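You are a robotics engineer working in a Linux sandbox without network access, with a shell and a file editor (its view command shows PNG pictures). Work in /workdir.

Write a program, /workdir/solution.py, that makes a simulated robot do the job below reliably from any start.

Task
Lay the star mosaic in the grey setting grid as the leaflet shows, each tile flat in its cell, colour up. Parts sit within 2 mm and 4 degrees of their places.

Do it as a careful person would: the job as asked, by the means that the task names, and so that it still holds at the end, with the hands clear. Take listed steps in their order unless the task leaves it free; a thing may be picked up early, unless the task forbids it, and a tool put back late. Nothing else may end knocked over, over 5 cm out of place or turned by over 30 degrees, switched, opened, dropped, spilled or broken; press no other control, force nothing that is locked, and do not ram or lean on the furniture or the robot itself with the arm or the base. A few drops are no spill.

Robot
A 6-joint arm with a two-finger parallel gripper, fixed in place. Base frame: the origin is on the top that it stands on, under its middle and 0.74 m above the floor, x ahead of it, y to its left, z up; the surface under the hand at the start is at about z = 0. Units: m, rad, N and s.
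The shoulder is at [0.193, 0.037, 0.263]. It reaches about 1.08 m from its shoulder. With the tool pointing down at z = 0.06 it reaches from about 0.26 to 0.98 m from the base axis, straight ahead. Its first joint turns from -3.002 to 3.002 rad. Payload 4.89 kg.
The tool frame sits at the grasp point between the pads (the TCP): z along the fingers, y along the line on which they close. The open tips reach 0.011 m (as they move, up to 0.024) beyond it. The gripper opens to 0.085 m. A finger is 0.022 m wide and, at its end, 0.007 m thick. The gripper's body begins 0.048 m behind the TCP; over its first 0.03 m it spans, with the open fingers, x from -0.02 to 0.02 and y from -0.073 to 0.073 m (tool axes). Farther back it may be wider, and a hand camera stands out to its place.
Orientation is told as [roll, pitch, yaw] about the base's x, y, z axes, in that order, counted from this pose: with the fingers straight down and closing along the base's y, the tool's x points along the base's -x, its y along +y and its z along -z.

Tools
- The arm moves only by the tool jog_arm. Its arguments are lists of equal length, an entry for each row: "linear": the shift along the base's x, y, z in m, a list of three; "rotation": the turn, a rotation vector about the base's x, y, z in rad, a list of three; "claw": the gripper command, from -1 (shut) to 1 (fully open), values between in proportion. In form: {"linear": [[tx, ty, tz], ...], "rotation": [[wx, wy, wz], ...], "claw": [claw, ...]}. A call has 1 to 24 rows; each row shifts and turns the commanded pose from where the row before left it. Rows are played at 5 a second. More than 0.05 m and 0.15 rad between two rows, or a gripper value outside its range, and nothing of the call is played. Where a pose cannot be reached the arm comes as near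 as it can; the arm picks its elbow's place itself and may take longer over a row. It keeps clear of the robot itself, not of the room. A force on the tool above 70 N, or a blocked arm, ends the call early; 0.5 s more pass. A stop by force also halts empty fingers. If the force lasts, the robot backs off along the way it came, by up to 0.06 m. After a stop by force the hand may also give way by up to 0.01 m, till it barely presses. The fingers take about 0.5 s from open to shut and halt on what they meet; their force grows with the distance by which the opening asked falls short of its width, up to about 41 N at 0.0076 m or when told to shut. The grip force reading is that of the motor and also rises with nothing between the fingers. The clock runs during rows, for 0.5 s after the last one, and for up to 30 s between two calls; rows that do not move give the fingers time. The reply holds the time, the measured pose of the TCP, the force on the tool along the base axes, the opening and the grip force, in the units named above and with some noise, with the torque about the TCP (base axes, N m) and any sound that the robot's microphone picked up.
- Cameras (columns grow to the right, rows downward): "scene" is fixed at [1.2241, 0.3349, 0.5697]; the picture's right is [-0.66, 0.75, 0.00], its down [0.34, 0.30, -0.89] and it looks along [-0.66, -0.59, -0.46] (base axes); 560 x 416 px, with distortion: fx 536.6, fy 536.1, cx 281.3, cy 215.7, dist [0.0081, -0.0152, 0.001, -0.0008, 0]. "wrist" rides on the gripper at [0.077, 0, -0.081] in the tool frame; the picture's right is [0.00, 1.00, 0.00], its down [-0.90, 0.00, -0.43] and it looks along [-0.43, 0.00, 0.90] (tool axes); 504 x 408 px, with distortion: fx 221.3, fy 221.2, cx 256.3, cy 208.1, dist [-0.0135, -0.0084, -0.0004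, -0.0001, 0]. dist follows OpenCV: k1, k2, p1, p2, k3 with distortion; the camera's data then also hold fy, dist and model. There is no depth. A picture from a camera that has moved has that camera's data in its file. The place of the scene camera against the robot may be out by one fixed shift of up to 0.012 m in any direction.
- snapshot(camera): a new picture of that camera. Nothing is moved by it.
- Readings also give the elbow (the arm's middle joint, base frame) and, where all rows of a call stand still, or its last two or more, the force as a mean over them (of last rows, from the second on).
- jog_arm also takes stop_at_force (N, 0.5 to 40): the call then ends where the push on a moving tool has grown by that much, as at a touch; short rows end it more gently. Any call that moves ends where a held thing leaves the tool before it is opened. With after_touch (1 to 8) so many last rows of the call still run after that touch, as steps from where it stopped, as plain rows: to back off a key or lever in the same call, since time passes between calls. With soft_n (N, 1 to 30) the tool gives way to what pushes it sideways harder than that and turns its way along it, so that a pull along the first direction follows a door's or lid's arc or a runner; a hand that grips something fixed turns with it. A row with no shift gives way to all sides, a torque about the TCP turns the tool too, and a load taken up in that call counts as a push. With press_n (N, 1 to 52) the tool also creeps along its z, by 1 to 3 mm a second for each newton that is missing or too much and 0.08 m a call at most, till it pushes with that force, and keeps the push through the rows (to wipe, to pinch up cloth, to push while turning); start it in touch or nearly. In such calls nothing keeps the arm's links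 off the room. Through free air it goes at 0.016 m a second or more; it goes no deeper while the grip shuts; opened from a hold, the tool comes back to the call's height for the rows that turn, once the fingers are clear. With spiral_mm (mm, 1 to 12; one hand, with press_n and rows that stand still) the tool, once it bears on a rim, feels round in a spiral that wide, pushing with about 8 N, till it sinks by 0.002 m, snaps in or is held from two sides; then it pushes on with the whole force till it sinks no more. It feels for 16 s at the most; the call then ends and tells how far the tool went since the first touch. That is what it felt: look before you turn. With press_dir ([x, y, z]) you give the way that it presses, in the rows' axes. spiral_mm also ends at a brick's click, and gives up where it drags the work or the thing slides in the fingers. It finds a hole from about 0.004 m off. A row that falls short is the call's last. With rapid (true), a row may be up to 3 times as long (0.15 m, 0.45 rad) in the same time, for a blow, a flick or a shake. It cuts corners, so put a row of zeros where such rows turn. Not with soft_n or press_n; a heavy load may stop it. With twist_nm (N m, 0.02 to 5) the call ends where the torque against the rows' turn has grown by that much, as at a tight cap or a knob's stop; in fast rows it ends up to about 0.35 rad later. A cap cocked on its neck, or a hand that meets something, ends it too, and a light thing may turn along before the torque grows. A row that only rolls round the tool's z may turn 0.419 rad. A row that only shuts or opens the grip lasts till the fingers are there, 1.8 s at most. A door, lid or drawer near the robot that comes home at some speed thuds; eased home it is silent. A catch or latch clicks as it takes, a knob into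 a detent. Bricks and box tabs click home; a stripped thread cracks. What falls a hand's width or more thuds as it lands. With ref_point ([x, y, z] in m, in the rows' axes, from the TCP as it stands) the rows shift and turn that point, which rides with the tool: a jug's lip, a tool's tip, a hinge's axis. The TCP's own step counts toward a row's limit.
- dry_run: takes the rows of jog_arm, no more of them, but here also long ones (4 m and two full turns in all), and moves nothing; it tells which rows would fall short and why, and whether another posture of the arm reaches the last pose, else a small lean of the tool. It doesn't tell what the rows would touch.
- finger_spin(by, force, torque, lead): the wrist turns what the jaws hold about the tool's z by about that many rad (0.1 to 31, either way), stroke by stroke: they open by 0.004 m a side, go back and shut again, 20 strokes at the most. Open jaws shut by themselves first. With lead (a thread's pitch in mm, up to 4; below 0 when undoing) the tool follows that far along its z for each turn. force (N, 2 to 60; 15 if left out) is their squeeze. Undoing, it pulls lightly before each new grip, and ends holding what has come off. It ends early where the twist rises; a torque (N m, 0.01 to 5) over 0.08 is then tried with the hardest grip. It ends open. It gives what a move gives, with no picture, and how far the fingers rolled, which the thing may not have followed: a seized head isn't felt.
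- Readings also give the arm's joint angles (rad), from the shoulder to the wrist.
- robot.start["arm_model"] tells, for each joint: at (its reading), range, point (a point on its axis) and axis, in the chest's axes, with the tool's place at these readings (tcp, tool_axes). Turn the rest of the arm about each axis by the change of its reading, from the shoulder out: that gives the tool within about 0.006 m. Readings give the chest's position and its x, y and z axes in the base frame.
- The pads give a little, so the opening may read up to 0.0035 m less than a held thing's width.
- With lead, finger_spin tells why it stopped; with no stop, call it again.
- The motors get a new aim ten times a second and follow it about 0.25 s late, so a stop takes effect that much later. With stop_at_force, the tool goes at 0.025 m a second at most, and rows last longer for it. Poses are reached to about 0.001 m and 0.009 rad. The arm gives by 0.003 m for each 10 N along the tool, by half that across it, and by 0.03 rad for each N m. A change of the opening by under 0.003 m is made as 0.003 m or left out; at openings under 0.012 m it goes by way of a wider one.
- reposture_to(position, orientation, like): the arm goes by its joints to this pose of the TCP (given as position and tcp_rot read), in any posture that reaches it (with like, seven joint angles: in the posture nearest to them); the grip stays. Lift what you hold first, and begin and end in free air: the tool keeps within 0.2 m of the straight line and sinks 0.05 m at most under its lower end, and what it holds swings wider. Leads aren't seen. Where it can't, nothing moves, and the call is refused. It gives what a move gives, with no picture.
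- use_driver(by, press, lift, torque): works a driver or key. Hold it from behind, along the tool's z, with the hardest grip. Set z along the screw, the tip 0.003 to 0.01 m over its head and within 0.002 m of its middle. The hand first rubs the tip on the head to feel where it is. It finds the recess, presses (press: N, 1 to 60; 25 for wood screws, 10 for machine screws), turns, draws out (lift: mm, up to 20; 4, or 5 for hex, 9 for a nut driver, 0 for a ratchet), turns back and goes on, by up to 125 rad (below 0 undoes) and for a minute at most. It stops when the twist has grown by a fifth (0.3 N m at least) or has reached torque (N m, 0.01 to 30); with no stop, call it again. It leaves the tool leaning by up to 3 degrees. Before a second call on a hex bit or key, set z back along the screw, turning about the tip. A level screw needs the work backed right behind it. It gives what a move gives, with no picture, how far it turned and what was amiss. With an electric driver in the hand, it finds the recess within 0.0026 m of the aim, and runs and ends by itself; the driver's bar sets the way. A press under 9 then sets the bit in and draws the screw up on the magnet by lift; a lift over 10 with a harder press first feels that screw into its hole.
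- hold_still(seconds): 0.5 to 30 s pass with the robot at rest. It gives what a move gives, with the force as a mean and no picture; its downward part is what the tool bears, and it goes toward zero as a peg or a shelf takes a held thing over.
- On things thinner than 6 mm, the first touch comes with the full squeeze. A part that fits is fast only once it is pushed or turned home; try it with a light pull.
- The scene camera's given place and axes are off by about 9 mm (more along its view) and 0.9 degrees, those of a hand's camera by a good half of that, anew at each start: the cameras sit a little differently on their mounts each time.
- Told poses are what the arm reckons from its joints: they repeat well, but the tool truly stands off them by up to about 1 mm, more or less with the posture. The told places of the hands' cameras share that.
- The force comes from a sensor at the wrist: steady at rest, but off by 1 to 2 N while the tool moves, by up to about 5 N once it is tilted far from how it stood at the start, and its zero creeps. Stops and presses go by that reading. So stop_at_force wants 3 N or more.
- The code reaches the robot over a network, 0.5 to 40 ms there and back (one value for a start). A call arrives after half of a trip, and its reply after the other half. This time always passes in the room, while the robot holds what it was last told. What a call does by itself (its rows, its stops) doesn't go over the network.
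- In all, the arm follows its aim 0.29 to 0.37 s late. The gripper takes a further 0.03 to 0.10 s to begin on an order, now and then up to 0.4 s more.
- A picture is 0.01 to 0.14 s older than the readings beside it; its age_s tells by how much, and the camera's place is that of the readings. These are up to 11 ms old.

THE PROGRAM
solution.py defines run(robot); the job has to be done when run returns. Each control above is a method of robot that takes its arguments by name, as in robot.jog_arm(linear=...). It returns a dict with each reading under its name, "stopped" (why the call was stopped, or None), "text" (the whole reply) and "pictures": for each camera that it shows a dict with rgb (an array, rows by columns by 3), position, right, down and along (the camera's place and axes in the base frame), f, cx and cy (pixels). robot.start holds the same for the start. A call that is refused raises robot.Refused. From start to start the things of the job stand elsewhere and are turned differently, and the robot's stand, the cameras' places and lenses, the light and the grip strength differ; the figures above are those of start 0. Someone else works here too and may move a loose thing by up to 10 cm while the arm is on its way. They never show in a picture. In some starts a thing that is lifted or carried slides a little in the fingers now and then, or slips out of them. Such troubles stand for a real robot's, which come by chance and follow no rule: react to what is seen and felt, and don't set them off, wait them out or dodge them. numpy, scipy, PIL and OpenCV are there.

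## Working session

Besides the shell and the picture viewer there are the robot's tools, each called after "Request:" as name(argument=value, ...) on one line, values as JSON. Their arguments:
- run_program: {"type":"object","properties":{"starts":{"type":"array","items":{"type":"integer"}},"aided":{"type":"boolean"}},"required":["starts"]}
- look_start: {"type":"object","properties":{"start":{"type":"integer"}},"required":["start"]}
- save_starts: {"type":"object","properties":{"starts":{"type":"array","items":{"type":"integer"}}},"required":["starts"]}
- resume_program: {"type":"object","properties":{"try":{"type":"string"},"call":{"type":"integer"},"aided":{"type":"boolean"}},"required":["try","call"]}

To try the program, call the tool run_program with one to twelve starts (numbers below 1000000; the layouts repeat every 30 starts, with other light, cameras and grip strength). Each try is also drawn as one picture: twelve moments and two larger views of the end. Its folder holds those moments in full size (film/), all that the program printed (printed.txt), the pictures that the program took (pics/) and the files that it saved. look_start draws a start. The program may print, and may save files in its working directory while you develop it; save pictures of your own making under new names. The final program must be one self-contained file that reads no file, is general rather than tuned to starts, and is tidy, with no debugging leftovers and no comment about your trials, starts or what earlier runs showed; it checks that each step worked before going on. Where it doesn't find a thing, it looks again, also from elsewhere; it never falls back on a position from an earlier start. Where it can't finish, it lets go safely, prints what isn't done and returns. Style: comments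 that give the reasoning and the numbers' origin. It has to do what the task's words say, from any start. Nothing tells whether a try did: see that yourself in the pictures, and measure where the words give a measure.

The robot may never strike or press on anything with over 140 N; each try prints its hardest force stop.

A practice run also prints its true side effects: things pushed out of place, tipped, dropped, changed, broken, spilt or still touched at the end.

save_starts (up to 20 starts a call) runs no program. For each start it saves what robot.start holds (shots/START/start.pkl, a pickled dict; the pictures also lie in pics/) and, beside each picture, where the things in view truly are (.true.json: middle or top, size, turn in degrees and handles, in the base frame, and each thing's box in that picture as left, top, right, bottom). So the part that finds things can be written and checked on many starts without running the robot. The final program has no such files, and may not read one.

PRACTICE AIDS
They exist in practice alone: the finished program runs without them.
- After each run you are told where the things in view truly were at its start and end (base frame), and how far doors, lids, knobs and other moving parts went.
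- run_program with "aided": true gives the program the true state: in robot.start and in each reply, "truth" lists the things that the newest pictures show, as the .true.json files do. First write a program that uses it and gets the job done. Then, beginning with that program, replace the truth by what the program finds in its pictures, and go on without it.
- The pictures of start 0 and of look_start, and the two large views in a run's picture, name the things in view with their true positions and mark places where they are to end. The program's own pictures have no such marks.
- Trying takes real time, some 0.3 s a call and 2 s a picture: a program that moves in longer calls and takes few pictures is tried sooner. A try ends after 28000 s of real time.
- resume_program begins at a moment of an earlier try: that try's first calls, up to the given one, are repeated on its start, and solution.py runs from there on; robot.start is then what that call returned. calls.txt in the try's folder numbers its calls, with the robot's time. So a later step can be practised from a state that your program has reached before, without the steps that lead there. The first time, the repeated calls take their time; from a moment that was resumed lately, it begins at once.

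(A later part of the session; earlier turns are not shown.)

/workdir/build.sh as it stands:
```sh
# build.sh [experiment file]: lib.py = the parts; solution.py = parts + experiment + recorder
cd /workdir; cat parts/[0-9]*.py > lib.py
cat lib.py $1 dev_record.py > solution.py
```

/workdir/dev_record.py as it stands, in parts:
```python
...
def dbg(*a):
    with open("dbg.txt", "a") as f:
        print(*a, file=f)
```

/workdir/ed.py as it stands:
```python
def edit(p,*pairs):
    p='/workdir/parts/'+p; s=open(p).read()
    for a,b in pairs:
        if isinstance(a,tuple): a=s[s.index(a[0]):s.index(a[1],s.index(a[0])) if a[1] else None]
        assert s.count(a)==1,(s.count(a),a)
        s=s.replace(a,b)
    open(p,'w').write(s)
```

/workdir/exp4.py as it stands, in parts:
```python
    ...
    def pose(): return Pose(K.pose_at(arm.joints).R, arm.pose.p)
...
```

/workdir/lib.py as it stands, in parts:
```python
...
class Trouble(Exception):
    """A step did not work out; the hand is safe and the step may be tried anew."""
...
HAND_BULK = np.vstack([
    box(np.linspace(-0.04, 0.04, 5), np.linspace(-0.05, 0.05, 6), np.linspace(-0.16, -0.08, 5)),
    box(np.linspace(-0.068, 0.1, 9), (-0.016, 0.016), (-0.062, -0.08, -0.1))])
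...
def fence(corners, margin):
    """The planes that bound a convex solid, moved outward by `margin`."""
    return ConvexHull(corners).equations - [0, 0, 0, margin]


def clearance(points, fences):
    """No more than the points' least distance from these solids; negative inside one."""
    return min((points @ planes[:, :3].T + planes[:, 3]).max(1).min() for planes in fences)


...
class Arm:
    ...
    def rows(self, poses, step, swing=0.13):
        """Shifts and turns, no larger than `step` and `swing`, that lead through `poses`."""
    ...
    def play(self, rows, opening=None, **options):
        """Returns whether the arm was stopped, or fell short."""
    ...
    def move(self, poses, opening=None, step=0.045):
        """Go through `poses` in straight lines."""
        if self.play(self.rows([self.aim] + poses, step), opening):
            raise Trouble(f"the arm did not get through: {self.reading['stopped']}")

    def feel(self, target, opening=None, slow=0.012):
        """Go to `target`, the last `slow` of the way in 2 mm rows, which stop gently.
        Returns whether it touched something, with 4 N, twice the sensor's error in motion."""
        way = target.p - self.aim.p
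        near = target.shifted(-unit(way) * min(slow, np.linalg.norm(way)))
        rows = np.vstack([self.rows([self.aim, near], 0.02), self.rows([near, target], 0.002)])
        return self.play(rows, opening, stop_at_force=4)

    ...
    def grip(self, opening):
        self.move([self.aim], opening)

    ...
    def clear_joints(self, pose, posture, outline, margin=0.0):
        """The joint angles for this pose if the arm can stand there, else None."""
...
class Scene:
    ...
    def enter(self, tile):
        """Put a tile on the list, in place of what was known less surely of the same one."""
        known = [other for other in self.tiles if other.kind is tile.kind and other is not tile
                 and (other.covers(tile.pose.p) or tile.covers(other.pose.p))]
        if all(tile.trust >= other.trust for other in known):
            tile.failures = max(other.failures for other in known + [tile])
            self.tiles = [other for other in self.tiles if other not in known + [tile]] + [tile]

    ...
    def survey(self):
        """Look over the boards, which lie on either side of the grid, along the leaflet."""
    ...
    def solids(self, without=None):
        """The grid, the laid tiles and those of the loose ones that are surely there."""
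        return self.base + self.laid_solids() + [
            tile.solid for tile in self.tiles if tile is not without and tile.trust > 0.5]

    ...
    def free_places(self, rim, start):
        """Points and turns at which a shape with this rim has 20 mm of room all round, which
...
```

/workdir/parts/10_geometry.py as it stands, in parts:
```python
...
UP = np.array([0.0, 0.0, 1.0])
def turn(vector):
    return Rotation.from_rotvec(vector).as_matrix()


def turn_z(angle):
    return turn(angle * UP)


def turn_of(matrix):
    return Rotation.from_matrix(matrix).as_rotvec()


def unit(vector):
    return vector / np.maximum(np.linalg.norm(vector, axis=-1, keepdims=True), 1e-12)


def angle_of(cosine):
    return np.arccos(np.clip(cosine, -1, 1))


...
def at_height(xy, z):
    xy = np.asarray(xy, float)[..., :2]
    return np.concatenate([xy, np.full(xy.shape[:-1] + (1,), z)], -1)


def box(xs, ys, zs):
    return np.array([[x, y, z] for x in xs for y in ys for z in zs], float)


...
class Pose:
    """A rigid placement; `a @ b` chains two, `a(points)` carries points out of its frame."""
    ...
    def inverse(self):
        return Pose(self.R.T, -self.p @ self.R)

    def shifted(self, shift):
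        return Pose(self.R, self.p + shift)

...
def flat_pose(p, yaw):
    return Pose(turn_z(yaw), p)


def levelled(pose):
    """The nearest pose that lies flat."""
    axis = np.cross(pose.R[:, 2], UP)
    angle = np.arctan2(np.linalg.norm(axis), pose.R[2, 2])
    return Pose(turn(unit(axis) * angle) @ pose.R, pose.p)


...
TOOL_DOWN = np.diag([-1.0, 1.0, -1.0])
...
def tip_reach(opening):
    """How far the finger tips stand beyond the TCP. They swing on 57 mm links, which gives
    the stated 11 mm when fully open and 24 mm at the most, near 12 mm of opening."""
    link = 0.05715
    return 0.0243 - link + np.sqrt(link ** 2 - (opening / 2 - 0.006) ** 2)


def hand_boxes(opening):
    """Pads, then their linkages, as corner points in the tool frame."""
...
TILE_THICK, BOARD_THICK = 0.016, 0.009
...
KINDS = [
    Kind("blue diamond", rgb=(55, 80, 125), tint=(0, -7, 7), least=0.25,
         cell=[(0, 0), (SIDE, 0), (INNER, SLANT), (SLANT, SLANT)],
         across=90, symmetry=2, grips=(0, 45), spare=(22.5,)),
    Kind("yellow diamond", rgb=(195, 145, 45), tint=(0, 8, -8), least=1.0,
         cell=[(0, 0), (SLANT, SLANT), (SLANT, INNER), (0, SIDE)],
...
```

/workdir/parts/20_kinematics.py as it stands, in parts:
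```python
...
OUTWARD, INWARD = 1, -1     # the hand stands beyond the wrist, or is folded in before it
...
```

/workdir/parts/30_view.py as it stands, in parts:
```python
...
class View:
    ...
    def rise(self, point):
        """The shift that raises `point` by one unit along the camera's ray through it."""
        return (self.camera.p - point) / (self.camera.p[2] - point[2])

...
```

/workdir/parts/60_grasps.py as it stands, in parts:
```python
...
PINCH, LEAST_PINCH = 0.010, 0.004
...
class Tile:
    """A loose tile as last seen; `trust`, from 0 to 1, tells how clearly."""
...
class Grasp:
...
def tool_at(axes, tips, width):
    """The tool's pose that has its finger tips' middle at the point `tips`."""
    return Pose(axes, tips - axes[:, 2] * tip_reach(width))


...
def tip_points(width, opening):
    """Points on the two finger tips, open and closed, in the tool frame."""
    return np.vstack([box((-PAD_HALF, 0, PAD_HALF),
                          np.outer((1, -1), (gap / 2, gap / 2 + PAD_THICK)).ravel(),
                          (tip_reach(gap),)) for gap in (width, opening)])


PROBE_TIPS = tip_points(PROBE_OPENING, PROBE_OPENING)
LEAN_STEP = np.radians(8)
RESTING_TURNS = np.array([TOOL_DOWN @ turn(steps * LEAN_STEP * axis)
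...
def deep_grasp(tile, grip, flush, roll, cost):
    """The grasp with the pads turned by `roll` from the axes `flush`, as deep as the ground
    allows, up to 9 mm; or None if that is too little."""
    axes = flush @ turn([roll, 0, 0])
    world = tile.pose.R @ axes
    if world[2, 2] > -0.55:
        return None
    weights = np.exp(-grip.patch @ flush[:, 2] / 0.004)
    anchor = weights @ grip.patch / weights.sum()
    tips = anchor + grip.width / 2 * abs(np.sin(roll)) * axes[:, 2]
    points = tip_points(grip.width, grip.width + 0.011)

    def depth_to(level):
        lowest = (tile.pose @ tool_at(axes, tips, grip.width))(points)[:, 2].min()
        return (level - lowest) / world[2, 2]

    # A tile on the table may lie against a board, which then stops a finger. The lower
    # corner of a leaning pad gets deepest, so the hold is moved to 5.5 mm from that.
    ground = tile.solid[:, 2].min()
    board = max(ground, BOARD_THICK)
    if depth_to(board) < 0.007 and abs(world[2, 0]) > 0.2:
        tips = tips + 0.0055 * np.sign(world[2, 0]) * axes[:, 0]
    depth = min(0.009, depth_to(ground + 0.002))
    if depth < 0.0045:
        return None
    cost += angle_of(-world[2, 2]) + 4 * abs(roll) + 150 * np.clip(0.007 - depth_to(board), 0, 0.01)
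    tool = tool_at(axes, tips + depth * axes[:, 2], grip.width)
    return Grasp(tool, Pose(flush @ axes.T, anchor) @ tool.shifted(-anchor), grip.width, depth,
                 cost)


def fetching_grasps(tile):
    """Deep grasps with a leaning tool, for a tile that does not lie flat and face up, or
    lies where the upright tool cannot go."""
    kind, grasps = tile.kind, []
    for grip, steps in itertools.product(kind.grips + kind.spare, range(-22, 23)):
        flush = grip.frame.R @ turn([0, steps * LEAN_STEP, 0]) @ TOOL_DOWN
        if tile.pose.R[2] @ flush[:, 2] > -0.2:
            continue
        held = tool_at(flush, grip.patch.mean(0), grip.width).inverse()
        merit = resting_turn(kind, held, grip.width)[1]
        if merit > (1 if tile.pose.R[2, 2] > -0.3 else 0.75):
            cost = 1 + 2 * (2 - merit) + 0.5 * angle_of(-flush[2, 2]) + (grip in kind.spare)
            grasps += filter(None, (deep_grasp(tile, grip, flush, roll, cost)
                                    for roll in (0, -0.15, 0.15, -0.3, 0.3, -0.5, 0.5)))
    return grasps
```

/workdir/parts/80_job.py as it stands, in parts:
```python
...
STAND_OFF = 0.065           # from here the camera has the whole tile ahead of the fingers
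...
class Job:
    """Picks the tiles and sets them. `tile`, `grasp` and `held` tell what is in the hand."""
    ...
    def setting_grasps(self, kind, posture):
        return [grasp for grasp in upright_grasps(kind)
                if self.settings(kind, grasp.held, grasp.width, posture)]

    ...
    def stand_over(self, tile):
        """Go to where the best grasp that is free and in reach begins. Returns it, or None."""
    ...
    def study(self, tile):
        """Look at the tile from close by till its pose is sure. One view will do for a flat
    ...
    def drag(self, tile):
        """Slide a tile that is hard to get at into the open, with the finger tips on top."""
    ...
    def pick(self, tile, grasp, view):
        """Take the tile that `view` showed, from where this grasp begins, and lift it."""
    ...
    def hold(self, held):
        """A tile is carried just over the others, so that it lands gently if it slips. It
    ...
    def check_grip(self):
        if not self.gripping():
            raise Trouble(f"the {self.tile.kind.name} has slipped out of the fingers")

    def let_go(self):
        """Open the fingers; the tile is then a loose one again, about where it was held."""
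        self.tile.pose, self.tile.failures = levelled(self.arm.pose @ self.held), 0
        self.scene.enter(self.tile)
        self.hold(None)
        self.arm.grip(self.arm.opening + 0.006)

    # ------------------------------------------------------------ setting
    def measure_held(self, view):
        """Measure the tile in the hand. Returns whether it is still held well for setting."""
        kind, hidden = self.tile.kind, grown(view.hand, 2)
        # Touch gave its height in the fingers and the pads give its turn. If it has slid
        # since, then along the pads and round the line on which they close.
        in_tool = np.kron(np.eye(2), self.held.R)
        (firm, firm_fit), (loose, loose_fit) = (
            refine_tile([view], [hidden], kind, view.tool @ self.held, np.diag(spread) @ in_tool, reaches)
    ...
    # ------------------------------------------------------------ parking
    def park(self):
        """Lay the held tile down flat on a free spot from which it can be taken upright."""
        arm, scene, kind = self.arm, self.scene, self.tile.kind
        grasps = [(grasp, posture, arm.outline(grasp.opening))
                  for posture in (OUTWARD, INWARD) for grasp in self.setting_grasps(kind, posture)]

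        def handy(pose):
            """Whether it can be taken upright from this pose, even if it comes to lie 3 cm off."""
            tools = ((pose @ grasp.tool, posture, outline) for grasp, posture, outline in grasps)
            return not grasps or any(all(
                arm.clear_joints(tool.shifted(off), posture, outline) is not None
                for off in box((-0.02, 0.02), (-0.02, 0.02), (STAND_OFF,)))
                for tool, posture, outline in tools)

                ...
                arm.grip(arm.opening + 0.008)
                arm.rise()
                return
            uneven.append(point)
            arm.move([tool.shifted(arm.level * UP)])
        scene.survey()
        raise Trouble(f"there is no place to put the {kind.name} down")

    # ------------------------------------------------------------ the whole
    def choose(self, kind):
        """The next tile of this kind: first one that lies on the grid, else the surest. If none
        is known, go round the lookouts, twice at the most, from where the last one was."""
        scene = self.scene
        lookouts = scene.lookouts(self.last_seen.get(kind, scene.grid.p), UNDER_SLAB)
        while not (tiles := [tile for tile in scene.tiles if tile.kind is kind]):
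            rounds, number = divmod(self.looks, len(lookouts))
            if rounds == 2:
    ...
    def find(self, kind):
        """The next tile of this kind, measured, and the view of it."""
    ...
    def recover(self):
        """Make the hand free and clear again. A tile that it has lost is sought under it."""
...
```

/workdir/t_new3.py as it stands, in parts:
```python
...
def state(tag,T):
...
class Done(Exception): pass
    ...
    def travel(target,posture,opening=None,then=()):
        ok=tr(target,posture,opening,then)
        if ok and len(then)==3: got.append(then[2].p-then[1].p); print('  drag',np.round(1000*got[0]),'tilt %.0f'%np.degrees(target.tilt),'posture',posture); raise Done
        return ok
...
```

View /workdir/v/a.png

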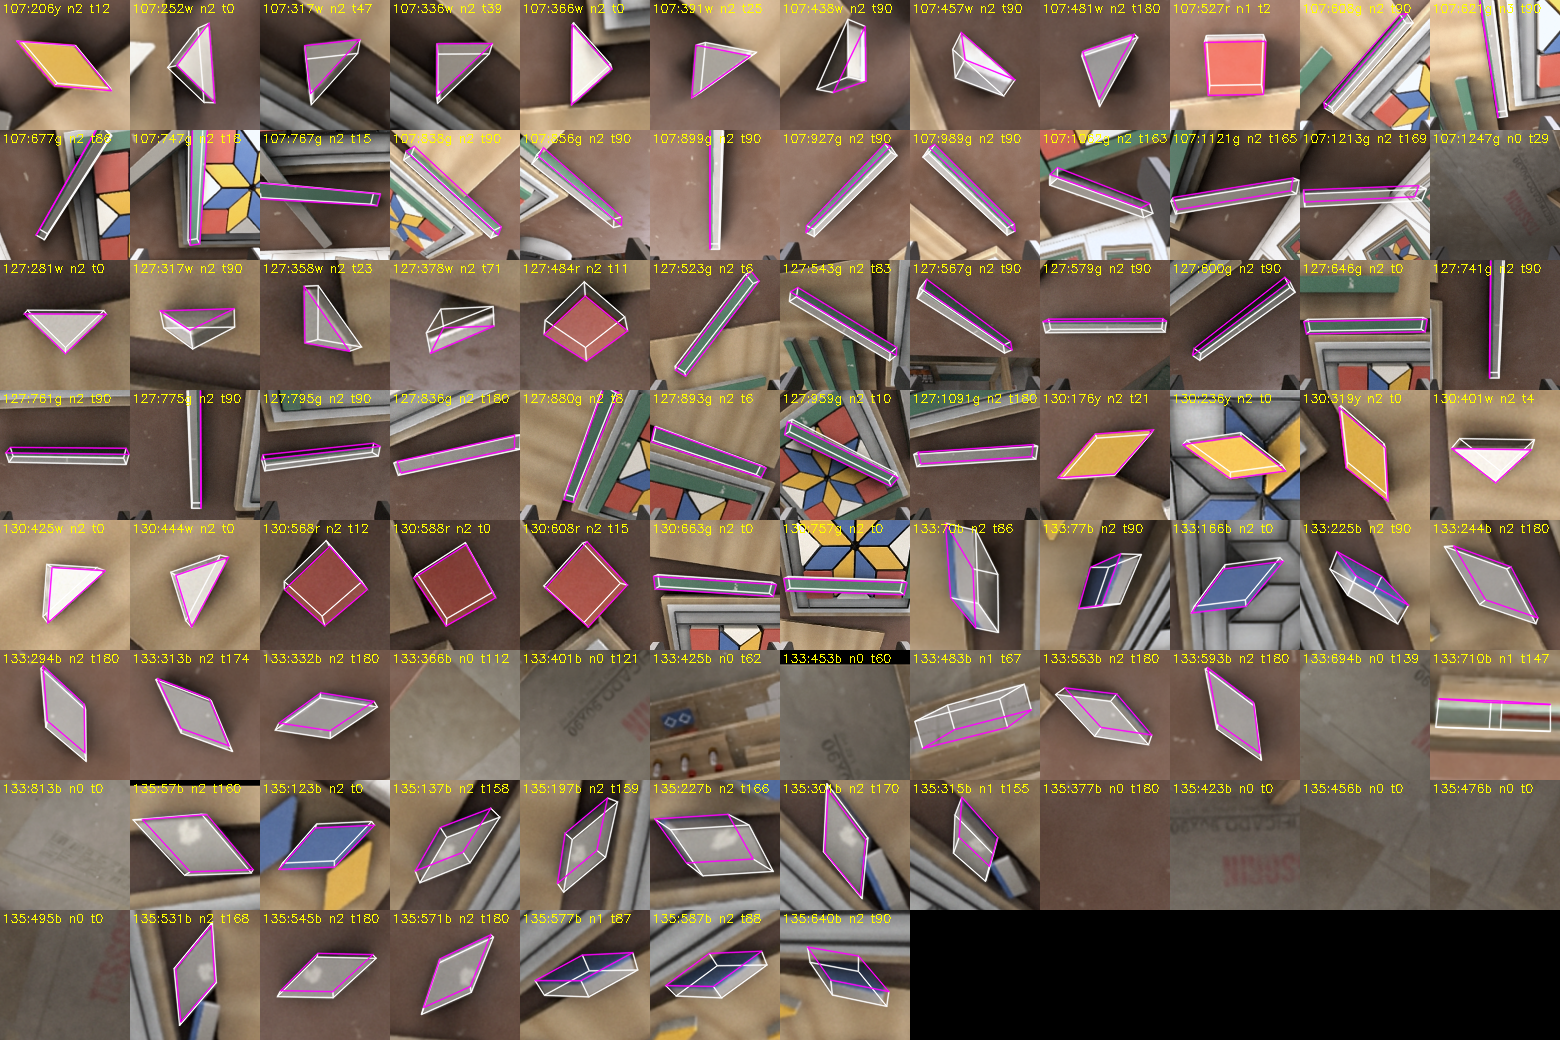

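View /workdir/v/b.png

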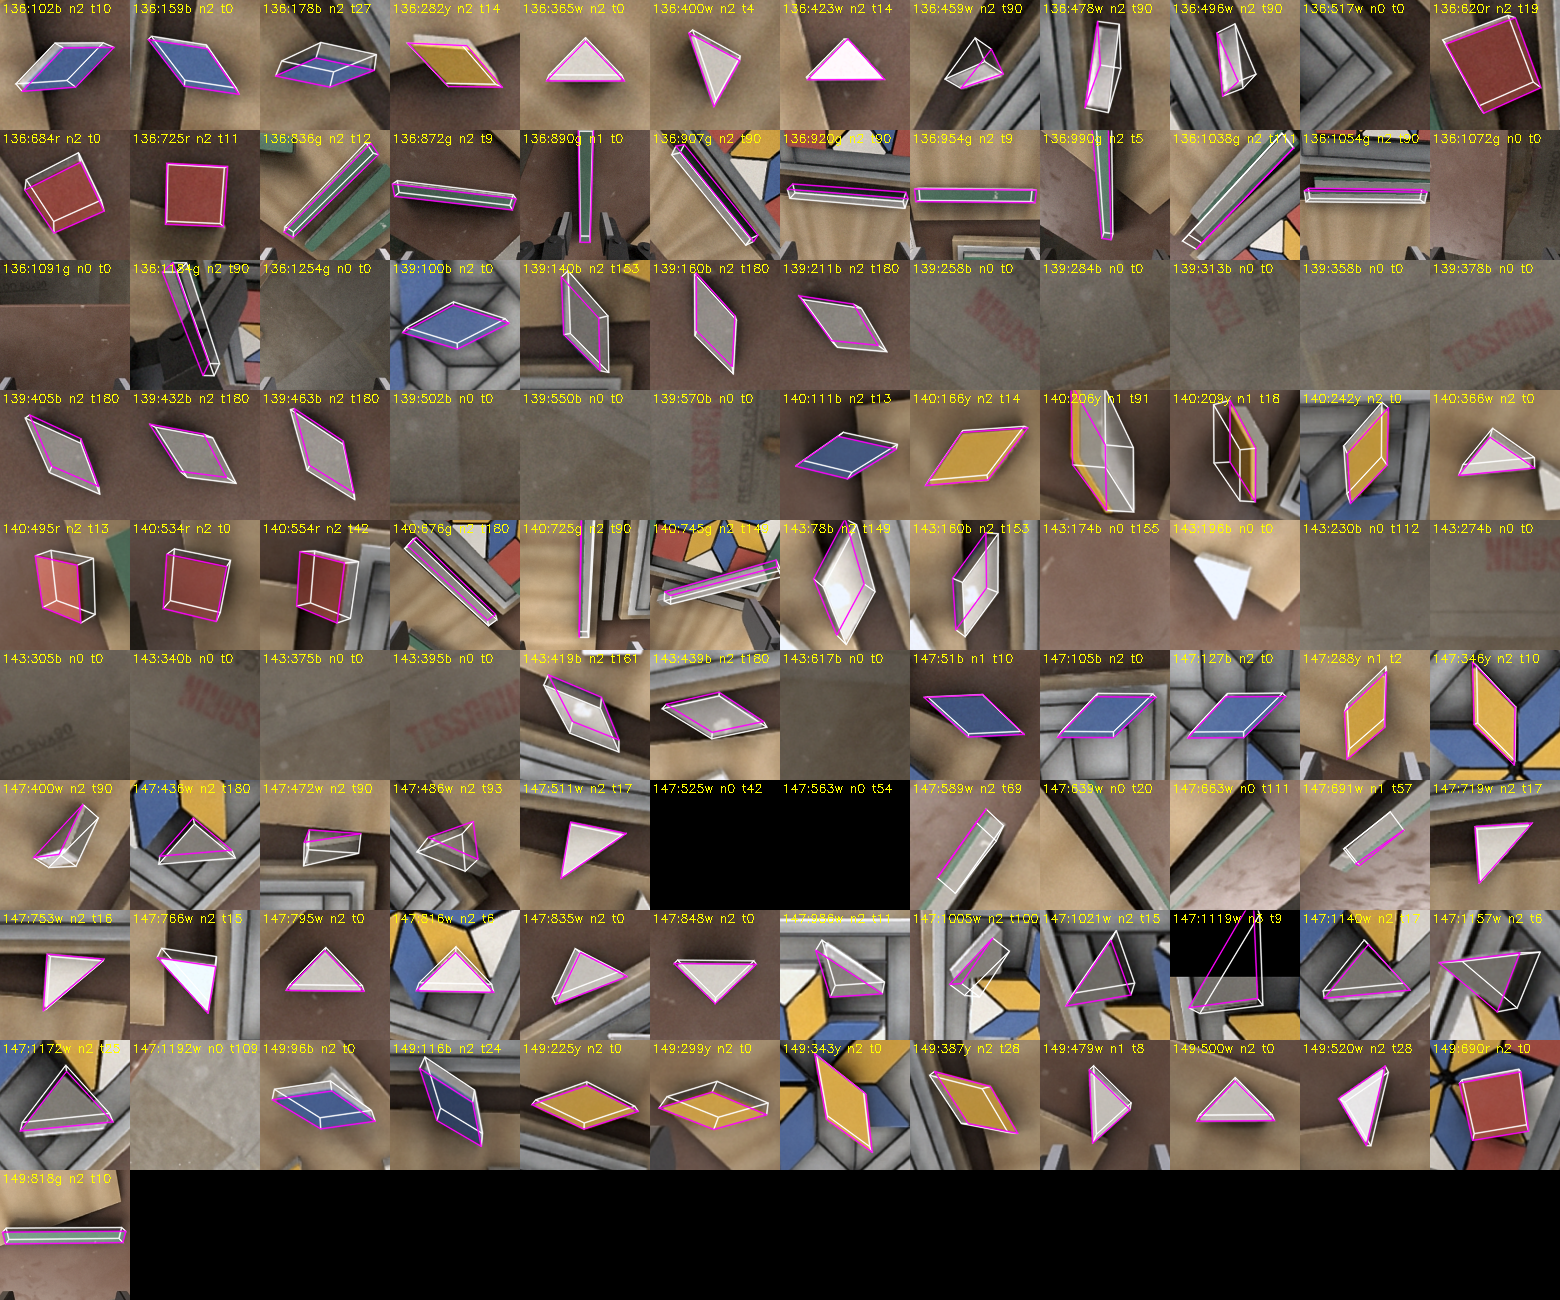

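```bash
cd /workdir; cat > /tmp/e.py <<'EOF'
from ed import edit
edit('60_grasps.py',
(("LEAN_STEP = np.radians(8)","    axes = flush @ turn([roll"),
'''LEAN_STEP = np.radians(7.5)
PITCHES = LEAN_STEP * np.arange(-7, 8)
PITCHED = np.array([TOOL_DOWN @ turn([0, pitch, 0]) for pitch in PITCHES])
ROLL = np.radians(45)       # leaning sideways any farther, the lower finger meets the ground


def resting_turn(kind, held, width):
    """How best to lay down a tile that is held so: the tool's axes, whether the tile is then
    rolled over, and a cost, infinite if there is no way. It is best laid face up, or so that it
    falls face up (each kind does from 44 degrees); else it is rolled there from its side; and
    if it lies on its face, it is first rolled onto a side."""
    boxes, ways = hand_boxes(width), []
    pads, rest = np.vstack(boxes[:2]), np.vstack(boxes[2:] + [HAND_BULK])
    before = PITCHED[:, 2] @ held.R
    for side in (0, 1, -1):
        axes = turn([side * ROLL, 0, 0]) @ PITCHED
        after = (turn([side * np.pi / 2, 0, 0]) @ PITCHED)[:, 2] @ held.R
        if side:
            steady = np.maximum(*((ups @ kind.normals.T).min(1) for ups in (before, after)))
            costs = np.where(after[:, 2] > 0.9, 0.4, np.where(before[:, 2] < -0.9, 2, np.inf))
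            costs = np.where(steady < -0.99, costs + 1 + steady, np.inf)
        else:
            costs = np.where(before[:, 2] > 0.72, 2 - 2 * before[:, 2], np.inf)
        foot = (axes[:, 2] @ held(kind.solid).T).min(1)
        clear = (((axes[:, 2] @ pads.T).min(1) > foot - 0.004)
                 & ((axes[:, 2] @ rest.T).min(1) > foot + (0.006 if side else 0.011)))
        best = np.where(clear, costs, np.inf).argmin()
        cost = costs[best] + 0.5 * abs(PITCHES[best]) if clear[best] else np.inf
        ways.append((axes[best], bool(side), cost))
    return min(ways, key=lambda way: way[2])


def rolling(kind, tool, held, width):
    """A tile stands on an edge, leaning with the tool, and the pads have opened by 4 mm. The
    upper finger tip swings it over that edge, and the lower one draws out from under it.
    Returns the tool's way and the tile's pose after it."""
    upper = tool.R[:, 1] * np.sign(tool.R[2, 1])
    ahead = -unit(at_height(upper, 0))
    axis, solid = np.cross(UP, ahead), (tool @ held)(kind.solid)
    edge = solid[solid[:, 2].argmin()]
    tip = tool([0, 0, tip_reach(width)]) + width / 2 * upper - edge
    swing = max(0, np.arctan2(-tip @ ahead, tip[2]))
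    path = [tool.shifted(turn(share * swing * axis) @ tip - tip - 0.002 * upper * min(1, 2 * share))
            for share in (0.25, 0.5, 0.75, 1)]
    fall = turn((np.pi / 2 - ROLL) * axis)
    return path + [path[-1].shifted(0.04 * ahead)], Pose(fall, edge - fall @ edge) @ tool @ held


def deep_grasp(tile, grip, flush, roll, deepest, cost):
    """The grasp with the pads turned by `roll` from the axes `flush`, as deep as the ground
    allows, up to `deepest`; or None if that is too little."""
'''),
("depth = min(0.009, depth_to","depth = min(deepest, depth_to"),
("150 * np.clip(0.007 - depth_to(board), 0, 0.01)","150 * np.clip(0.007 - depth_to(board), 0, 0.01)"),
(("    for grip, steps in itertools.product(kind.grips + kind.spare",None),
'''    for grip, steps in itertools.product(kind.grips + kind.spare, range(-24, 24)):
        flush = grip.frame.R @ turn([0, steps * LEAN_STEP, 0]) @ TOOL_DOWN
        if tile.pose.R[2] @ flush[:, 2] > -0.2:
            continue
        held = tool_at(flush, grip.patch.mean(0), grip.width).inverse()
        _, rolled, cost = resting_turn(kind, held, grip.width)
        # For rolling, the lower finger has to end 10.5 mm short of the edge that it rolls on.
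        deepest = min(0.009, np.ptp(kind.solid @ flush[:, 2]) - 0.0105 * rolled)
        if cost < np.inf:
            grasps += filter(None, (
                deep_grasp(tile, grip, flush, roll, deepest, 1 + cost + (grip in kind.spare))
                for roll in (0, -0.15, 0.15, -0.3, 0.3, -0.5, 0.5)))
    return grasps
'''))
edit('80_job.py',
(("    def let_go(self):","    # ------------------------------------------------------------ setting"),
'''    def let_go(self, opening=None):
        """Open the fingers; the tile is then a loose one again, about where it was held."""
        self.tile.pose, self.tile.failures = levelled(self.arm.pose @ self.held), 0
        self.scene.enter(self.tile)
        self.hold(None)
        self.arm.grip(opening or self.arm.opening + 0.006)

'''),
(("    def park(self):","    # ------------------------------------------------------------ the whole"),
'''    def handy(self, grasps, pose):
        """Whether one of these grasps takes a tile from this pose, even if it lies 3 cm off."""
        arm = self.arm
        return any(all(arm.clear_joints((pose @ grasp.tool).shifted(off), posture,
                                        arm.outline(grasp.opening)) is not None
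                       for off in box((-0.02, 0.02), (-0.02, 0.02), (STAND_OFF,)))
                   for grasp, posture in grasps)

    def parking_poses(self, axes, rolled):
        """Poses of the tool, turned from `axes`, that stand the held tile on a free spot of the
        table from which it can be taken upright; each with the pose to draw back to."""
        arm, scene, kind, width = self.arm, self.scene, self.tile.kind, self.grasp.width
        solid = arm.load @ axes.T
        start = Pose(axes, -at_height(solid.mean(0), solid[:, 2].min()))
        path, lying = (rolling(kind, start, self.held, width) if rolled
                       else ([start], levelled(start @ self.held)))
        rim = np.vstack([lying(kind.rim), lying(kind.solid)]
                        + [pose(tip_points(width, width)) for pose in [start, path[-1]] * rolled])
        grasps = [(grasp, posture) for posture in (OUTWARD, INWARD)
                  for grasp in self.setting_grasps(kind, posture) if lying.R[2, 2] > 0.9]
        clutter, outline = [fence(solid, 0.001) for solid in scene.solids()], arm.outline(width + 0.006)
        for point, yaw in scene.free_places(rim, arm.pose.p):
            place = flat_pose(point, yaw)
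            tool, last = place @ start, place @ path[-1]
            if (clearance(np.vstack([tool(outline), last(outline)]), clutter) > 0
                    and (not grasps or self.handy(grasps, place @ lying))):
                yield tool, last.shifted(-0.04 * last.R[:, 2])

    def roll_over(self):
        """Let the held tile go so that it makes a quarter turn."""
        arm, width = self.arm, self.grasp.width
        path, lying = rolling(self.tile.kind, arm.aim, self.held, width)
        self.let_go(width + 0.004)
        self.tile.pose = lying
        stopped = arm.play(arm.rows([arm.aim] + path, 0.002), stop_at_force=8)
        dbg("  rolled", stopped, arm.force, np.round(1000 * (arm.pose.p - path[-1].p), 1))  #DEV

    def park(self):
        """Lay the held tile down on a free spot, face up or a quarter turn nearer to that."""
        arm = self.arm
        axes, rolled, _ = resting_turn(self.tile.kind, self.held, self.grasp.width)
        axes = turn_z(turn_of(arm.aim.R @ axes.T)[2]) @ axes
        shunned = [self.tile.pose.p]
        for tool, away in self.parking_poses(axes, rolled):
            point, above = (tool @ self.held).p, tool.shifted(arm.level * UP)
            if (any(np.linalg.norm(point - other) < 0.06 for other in shunned)
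                    or not arm.travel(above, arm.posture, None, [tool, away])):
                continue
            self.check_grip()
            touched = arm.feel(tool.shifted(-0.008 * UP), slow=0.025)
            self.check_grip()
            dbg("  park", np.round(point, 3), touched, "%.1f" % (1000 * (arm.pose.p[2] - tool.p[2])), "tilt %.0f" % np.degrees(tool.tilt))  #DEV
            # The spot may be on a board; higher than that, something lies in the way.
            if touched and arm.pose.p[2] < tool.p[2] + BOARD_THICK + 0.006 * len(shunned):
                if rolled:
                    self.roll_over()
                else:
                    self.let_go()
                    arm.grip(arm.opening + 0.008)
                return arm.rise()
            shunned.append(point)
            arm.move([above])
        self.scene.survey()
        raise Trouble(f"there is no place to put the {self.tile.kind.name} down")

'''))
EOF
python /tmp/e.py; cat > exp7.py <<'EOF'


# ---- practice only: roll tiles over the wrong way and let the job right them
def _lay_all(self):
    scene = self.scene
    for kind in (KINDS[0], KINDS[4], KINDS[2], KINDS[3], KINDS[1]):
        scene.fallen.add(kind)
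        tile, troubled, lie = None, False, True
        for n in range(9):
            try:
                if troubled:
                    self.recover(); troubled = False
                if tile is None or tile not in scene.tiles:
                    tile, view = self.find(kind)
                else:
                    view = self.study(tile)
                    if view is None:
                        dbg("  GONE"); break
                up = tile.pose.R[2, 2]
                dbg("STATE", kind.name, "tilt %.0f" % np.degrees(angle_of(up)), np.round(tile.pose.p, 3), "t=%.0f" % self.arm.reading["t"])
                if up < -0.9:
                    lie = False
                if up > 0.9 and not lie:
                    break
                if lie:
                    tile.pose = tile.pose @ kind.turned_over
                if not (grasp := self.stand_over(tile)):
                    self.drag(tile); continue
                self.pick(tile, grasp, view)
                self.park()
            except Trouble as trouble:
                dbg("TROUBLE", trouble); troubled = True
            except (TypeError, ValueError, IndexError, AttributeError, NameError, cv2.error):
                import traceback; dbg("TROUBLE BUG", traceback.format_exc()[-700:]); troubled = True
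        if troubled:
            self.recover()
Job.lay_all = _lay_all
EOF
sh build.sh exp7.py; cat > t_roll.py <<'EOF'
from t_new3 import *
job=state('021_start133',300); s,arm=job.scene,job.arm; job.seated=.04
s.tiles=[t for t in s.tiles if t.flat]
class R:
    pass
for kind in KINDS[1:]:
  for nrm in kind.normals[[0,2,3]]:
    R=turn_z(.4)@Rotation.align_vectors([-UP],[nrm])[0].as_matrix(); pose=Pose(R,[.55,0,0]); 
    w,room=s.room(); k=np.unravel_index(np.argmax(room*(np.linalg.norm(w,axis=2)<.8)*(np.linalg.norm(w,axis=2)>.5)),room.shape); pose.p[:2]=w[k][:2]
    pose.p[2]-=pose(kind.solid)[:,2].min()
    t=Tile(kind,pose,1); t0=time.process_time(); g=job.stand_over(t)
    if not g: print(kind.name,np.round(nrm,1),'no grasp'); continue
    job.tile,job.grasp=t,g; job.hold(g.held)
    axes,rolled,cost=resting_turn(kind,g.held,g.width)
    tool,away=next(job.parking_poses(axes,rolled))
    path,lying=rolling(kind,tool,g.held,g.width) if rolled else ([tool],levelled(tool@g.held))
    low=lambda p,o:(1000*p(np.vstack(hand_boxes(o)[:2]))[:,2].min(),1000*p(np.vstack(hand_boxes(o)[2:]+[HAND_BULK]))[:,2].min())
    print(kind.name,np.round(nrm,1),'cost %.2f w %.1f depth %.1f tilt %.0f |'%(g.cost,1000*g.width,1000*(g.give+LEAST_PINCH),np.degrees((pose@g.tool).tilt)),rolled,'%.2f tilt %.0f'%(cost,np.degrees(tool.tilt)),'low',np.round([low(tool,g.width)]+[low(p,g.width+.004) for p in [tool]+path[:2]+path[-1:]],1)[:,0],'%.0f'%low(tool,g.width+.004)[1],'after',np.round(lying.R[2,2],2),'%.1f'%(1000*lying(kind.solid)[:,2].min()),'%.1fs'%(time.process_time()-t0))
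    job.hold(None)
EOF
OMP_NUM_THREADS=1 timeout 500 python t_roll.py
```

```text
time
yellow diamond [0. 0. 1.] cost 3.04 w 29.5 depth 5.5 tilt 0 | True 2.00 tilt 45 low [2.3 1.1 1.8 2.  2.8] 11 after 0.0 -0.0 0.2s
yellow diamond [-0. -1.  0.] cost 2.40 w 16.0 depth 9.0 tilt 0 | True 0.40 tilt 45 low [5.2 3.9 3.2 2.5 2.5] 14 after 1.0 -0.0 0.2s
yellow diamond [ 0.7 -0.7  0. ] cost 2.40 w 16.0 depth 9.0 tilt 0 | True 0.40 tilt 45 low [4.9 3.6 2.9 2.2 2.2] 13 after 1.0 -0.0 0.2s
white triangle [0. 0. 1.] cost 3.04 w 28.9 depth 5.5 tilt 0 | True 2.00 tilt 45 low [2.3 1.1 1.7 1.9 2.7] 11 after 0.0 -0.0 0.2s
white triangle [ 0.7 -0.7  0. ] cost 2.40 w 16.0 depth 9.0 tilt 0 | True 0.40 tilt 45 low [9.8 8.5 7.8 7.1 7.1] 18 after 1.0 0.0 0.2s
white triangle [0. 1. 0.] cost 2.40 w 16.0 depth 9.0 tilt 0 | True 0.40 tilt 45 low [3.4 2.  1.4 0.8 0.8] 12 after 1.0 0.0 0.2s
red square [0. 0. 1.] cost 3.04 w 43.0 depth 5.5 tilt 0 | True 2.00 tilt 45 low [2.3 1.3 3.4 4.8 6.4] 11 after 0.0 0.0 0.2s
red square [ 1. -0.  0.] cost 1.86 w 43.0 depth 9.0 tilt 8 | False 0.73 tilt 52 low [5.2 5.6 5.6 5.6] 11 after 1.0 8.6 0.2s
red square [0. 1. 0.] cost 1.86 w 43.0 depth 9.0 tilt 8 | False 0.73 tilt 52 low [5.2 5.6 5.6 5.6] 11 after 1.0 8.6 0.2s
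green bar [0. 0. 1.] cost 3.04 w 18.0 depth 5.5 tilt 0 | True 2.00 tilt 45 low [2.3 1.  0.6 0.1 0.3] 11 after 0.0 -0.0 0.1s
green bar [ 1. -0.  0.] cost 1.86 w 18.0 depth 9.0 tilt 8 | False 0.73 tilt 52 low [38.3 38.3 38.3 38.3] 20 after 1.0 41.6 0.1s
green bar [0. 1. 0.] cost 2.74 w 16.0 depth 7.5 tilt 0 | True 0.40 tilt 45 low [-0.6 -1.9 -2.  -2.2 -1.9] 8 after 1.0 -0.0 0.1s
```

```bash
cd /workdir; cat > /tmp/e.py <<'EOF'
from ed import edit
edit('60_grasps.py',
("""        deepest = min(0.009, np.ptp(kind.solid @ flush[:, 2]) - 0.0105 * rolled)
""","""        room = (kind.solid @ flush[:, 2]).max() - (grip.patch @ flush[:, 2]).min()
        deepest = np.clip(room - 0.0105, 0.0045, 0.009) if rolled else 0.009
"""))
EOF
python /tmp/e.py; sh build.sh exp7.py; OMP_NUM_THREADS=1 timeout 500 python t_roll.py | tail -3; cp -r parts parts_022
```

```text
green bar [0. 0. 1.] cost 3.04 w 18.0 depth 5.5 tilt 0 | True 2.00 tilt 45 low [2.3 1.  0.6 0.1 0.3] 11 after 0.0 0.0 0.1s
green bar [ 1. -0.  0.] cost 1.86 w 18.0 depth 9.0 tilt 8 | False 0.73 tilt 52 low [38.3 38.3 38.3 38.3] 20 after 1.0 41.6 0.1s
green bar [0. 1. 0.] cost 2.74 w 16.0 depth 4.5 tilt 0 | True 0.40 tilt 45 low [ 1.6  0.2 -0.2 -0.7 -0.6] 10 after 1.0 0.0 0.1s
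```

Request:
run_program(starts=[130,133,140,149])

```text
start 130: the program ran to its end; ended at 2066 s after 948 calls; force stops 0; side effects: none; picture: runs/022_start130/film.png
truly, at the start (base frame, m): mosaic setting grid middle [0.501, -0.324, 0.014], turned -172.0 degrees; diamond tile middle [0.694, -0.375, 0.017], turned -178.0 degrees; diamond tile middle [0.758, -0.48, 0.017], turned 177.0 degrees; diamond tile middle [0.822, -0.375, 0.017], turned -179.0 degrees; diamond tile middle [0.886, -0.48, 0.017], turned 179.0 degrees; diamond tile middle [0.694, -0.48, 0.017], turned -178.0 degrees; diamond tile middle [0.758, -0.375, 0.017], turned 177.0 degrees; diamond tile middle [0.937, -0.229, 0.013], turned -125.0 degrees; diamond tile middle [0.899, -0.391, 0.017], turned -161.0 degrees; triangle tile middle [0.736, -0.206, 0.008], turned 89.0 degrees; triangle tile middle [0.811, -0.48, 0.017], turned -17.0 degrees; triangle tile middle [0.848, -0.208, 0.008], turned 90.0 degrees; triangle tile middle [0.924, -0.302, 0.017], turned -84.0 degrees; square tile middle [0.271, -0.204, 0.012], turned 163.0 degrees; square tile middle [0.108, -0.276, 0.017], turned 77.0 degrees; square tile middle [0.243, -0.275, 0.017], turned -179.0 degrees
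truly, at the end (base frame, m): mosaic setting grid middle [0.501, -0.324, 0.014], turned -172.0 degrees; diamond tile middle [0.473, -0.155, 0.008], turned -99.0 degrees; diamond tile middle [0.758, -0.48, 0.017], turned 177.0 degrees; diamond tile middle [0.822, -0.375, 0.017], turned -179.0 degrees; diamond tile middle [0.886, -0.48, 0.017], turned 179.0 degrees; diamond tile middle [0.694, -0.48, 0.017], turned -178.0 degrees; diamond tile middle [0.758, -0.375, 0.017], turned 177.0 degrees; diamond tile middle [0.724, -0.131, 0.008], turned 54.0 degrees; diamond tile middle [0.899, -0.391, 0.017], turned -161.0 degrees; triangle tile middle [0.736, -0.206, 0.008], turned 89.0 degrees; triangle tile middle [0.811, -0.48, 0.017], turned -17.0 degrees; triangle tile middle [0.815, -0.303, 0.017], turned 167.0 degrees; triangle tile middle [0.924, -0.302, 0.017], turned -84.0 degrees; square tile middle [0.271, -0.204, 0.012], turned 163.0 degrees; square tile middle [0.108, -0.276, 0.017], turned 77.0 degrees; square tile middle [0.243, -0.275, 0.017], turned -179.0 degrees
The mosaic is laid.

start 133: the program ran to its end; ended at 1922 s after 915 calls; force stops 0; side effects: none; picture: runs/022_start133/film.png
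truly, at the start (base frame, m): mosaic setting grid middle [0.49, -0.385, 0.014], turned 178.0 degrees; diamond tile middle [0.697, -0.342, 0.017], turned -22.0 degrees; diamond tile middle [0.758, -0.48, 0.017], turned 177.0 degrees; diamond tile middle [0.841, -0.268, 0.017], turned 3.0 degrees; diamond tile middle [0.924, -0.501, 0.017], turned -95.0 degrees; diamond tile middle [0.694, -0.48, 0.017], turned -178.0 degrees; diamond tile middle [0.829, -0.371, 0.017], turned -142.0 degrees; diamond tile middle [0.822, -0.48, 0.017], turned -179.0 degrees; diamond tile middle [0.938, -0.413, 0.014], turned -54.0 degrees; triangle tile middle [0.69, -0.241, 0.017], turned -133.0 degrees; triangle tile middle [0.763, -0.275, 0.017], turned 177.0 degrees; triangle tile middle [0.914, -0.207, 0.008], turned 105.0 degrees; triangle tile middle [0.907, -0.295, 0.017], turned 56.0 degrees; square tile middle [0.056, -0.325, 0.013], turned -99.0 degrees; square tile middle [0.177, -0.275, 0.017], turned 177.0 degrees; square tile middle [0.243, -0.275, 0.017], turned -179.0 degrees
truly, at the end (base frame, m): mosaic setting grid middle [0.508, -0.303, 0.014], turned 176.0 degrees; diamond tile middle [0.697, -0.342, 0.017], turned -22.0 degrees; diamond tile middle [0.602, -0.077, 0.008], turned -167.0 degrees; diamond tile middle [0.841, -0.268, 0.017], turned 3.0 degrees; diamond tile middle [0.924, -0.501, 0.017], turned -95.0 degrees; diamond tile middle [0.432, -0.011, 0.008], turned -117.0 degrees; diamond tile middle [0.829, -0.371, 0.017], turned -142.0 degrees; diamond tile middle [0.822, -0.48, 0.017], turned -179.0 degrees; diamond tile middle [0.938, -0.413, 0.014], turned -54.0 degrees; triangle tile middle [0.722, -0.012, 0.008], turned 38.0 degrees; triangle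 tile middle [0.763, -0.275, 0.017], turned 177.0 degrees; triangle tile middle [0.914, -0.207, 0.008], turned 105.0 degrees; triangle tile middle [0.907, -0.295, 0.017], turned 56.0 degrees; square tile middle [0.056, -0.325, 0.013], turned -99.0 degrees; square tile middle [0.676, -0.122, 0.008], turned -40.0 degrees; square tile middle [0.243, -0.275, 0.017], turned -179.0 degrees
The mosaic is laid.

start 140: the program ran to its end; ended at 485 s after 256 calls; force stops 0; side effects: none; picture: runs/022_start140/film.png
truly, at the start (base frame, m): mosaic setting grid middle [0.398, -0.296, 0.014], turned 2.0 degrees; diamond tile middle [0.597, -0.391, 0.017], turned -2.0 degrees; diamond tile middle [0.672, -0.465, 0.017], turned -4.0 degrees; diamond tile middle [0.722, -0.375, 0.017], turned -179.0 degrees; diamond tile middle [0.836, -0.496, 0.015], turned -84.0 degrees; diamond tile middle [0.595, -0.464, 0.017], turned 88.0 degrees; diamond tile middle [0.658, -0.375, 0.017], turned 177.0 degrees; diamond tile middle [0.75, -0.464, 0.017], turned 24.0 degrees; diamond tile middle [0.813, -0.371, 0.017], turned 62.0 degrees; triangle tile middle [0.586, -0.254, 0.017], turned 82.0 degrees; triangle tile middle [0.675, -0.29, 0.017], turned 161.0 degrees; triangle tile middle [0.729, -0.2, 0.008], turned -18.0 degrees; triangle tile middle [0.84, -0.294, 0.008], turned 46.0 degrees; square tile middle [-0.04, -0.358, 0.014], turned -23.0 degrees; square tile middle [0.077, -0.275, 0.017], turned 177.0 degrees; square tile middle [0.142, -0.238, 0.017], turned -13.0 degrees
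truly, at the end (base frame, m): mosaic setting grid middle [0.398, -0.296, 0.014], turned 2.0 degrees; diamond tile middle [0.477, -0.128, 0.008], turned -85.0 degrees; diamond tile middle [0.672, -0.465, 0.017], turned -4.0 degrees; diamond tile middle [0.722, -0.375, 0.017], turned -179.0 degrees; diamond tile middle [0.836, -0.496, 0.015], turned -84.0 degrees; diamond tile middle [0.595, -0.464, 0.017], turned 89.0 degrees; diamond tile middle [0.658, -0.375, 0.017], turned 177.0 degrees; diamond tile middle [0.75, -0.464, 0.017], turned 24.0 degrees; diamond tile middle [0.813, -0.371, 0.017], turned 63.0 degrees; triangle tile middle [0.586, -0.254, 0.017], turned 82.0 degrees; triangle tile middle [0.675, -0.29, 0.017], turned 161.0 degrees; triangle tile middle [0.729, -0.2, 0.008], turned -18.0 degrees; triangle tile middle [0.84, -0.294, 0.008], turned 46.0 degrees; square tile middle [-0.04, -0.358, 0.014], turned -23.0 degrees; square tile middle [0.077, -0.275, 0.017], turned 177.0 degrees; square tile middle [0.142, -0.238, 0.017], turned -13.0 degrees
Stopped, as the arm did not get through: None. Not laid: 4 x blue diamond, 4 x yellow diamond, 4 x white triangle, 4 x red square, 4 x green bar

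start 149: the program ran to its end; ended at 1704 s after 815 calls; force stops 0; side effects: none; picture: runs/022_start149/film.png
truly, at the start (base frame, m): mosaic setting grid middle [0.4, -0.098, 0.014], turned 46.0 degrees; diamond tile middle [0.544, 0.014, 0.017], turned -133.0 degrees; diamond tile middle [0.679, -0.01, 0.017], turned 86.0 degrees; diamond tile middle [0.634, 0.104, 0.017], turned -134.0 degrees; diamond tile middle [0.83, 0.077, 0.008], turned 34.0 degrees; diamond tile middle [0.618, -0.061, 0.017], turned -133.0 degrees; diamond tile middle [0.582, 0.07, 0.017], turned 69.0 degrees; diamond tile middle [0.751, 0.021, 0.017], turned -125.0 degrees; diamond tile middle [0.66, 0.207, 0.017], turned 96.0 degrees; triangle tile middle [0.474, 0.11, 0.017], turned 0.0 degrees; triangle tile middle [0.499, 0.217, 0.008], turned -58.0 degrees; triangle tile middle [0.555, 0.195, 0.017], turned -26.0 degrees; triangle tile middle [0.573, 0.291, 0.008], turned -107.0 degrees; square tile middle [0.107, -0.282, 0.017], turned -138.0 degrees; square tile middle [0.154, -0.234, 0.017], turned -134.0 degrees; square tile middle [0.156, -0.329, 0.017], turned 57.0 degrees
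truly, at the end (base frame, m): mosaic setting grid middle [0.4, -0.098, 0.014], turned 46.0 degrees; diamond tile middle [0.43, 0.174, 0.008], turned 177.0 degrees; diamond tile middle [0.679, -0.01, 0.017], turned 86.0 degrees; diamond tile middle [0.634, 0.104, 0.017], turned -134.0 degrees; diamond tile middle [0.83, 0.077, 0.008], turned 34.0 degrees; diamond tile middle [0.872, -0.141, 0.008], turned 41.0 degrees; diamond tile middle [0.582, 0.07, 0.017], turned 69.0 degrees; diamond tile middle [0.751, 0.021, 0.017], turned -125.0 degrees; diamond tile middle [0.66, 0.207, 0.017], turned 96.0 degrees; triangle tile middle [0.474, 0.11, 0.017], turned 0.0 degrees; triangle tile middle [0.499, 0.217, 0.008], turned -58.0 degrees; triangle tile middle [0.555, 0.195, 0.017], turned -26.0 degrees; triangle tile middle [0.537, 0.372, 0.008], turned 99.0 degrees; square tile middle [0.107, -0.282, 0.017], turned -138.0 degrees; square tile middle [0.154, -0.234, 0.017], turned -134.0 degrees; square tile middle [0.156, -0.329, 0.017], turned 57.0 degrees
The mosaic is laid.
```

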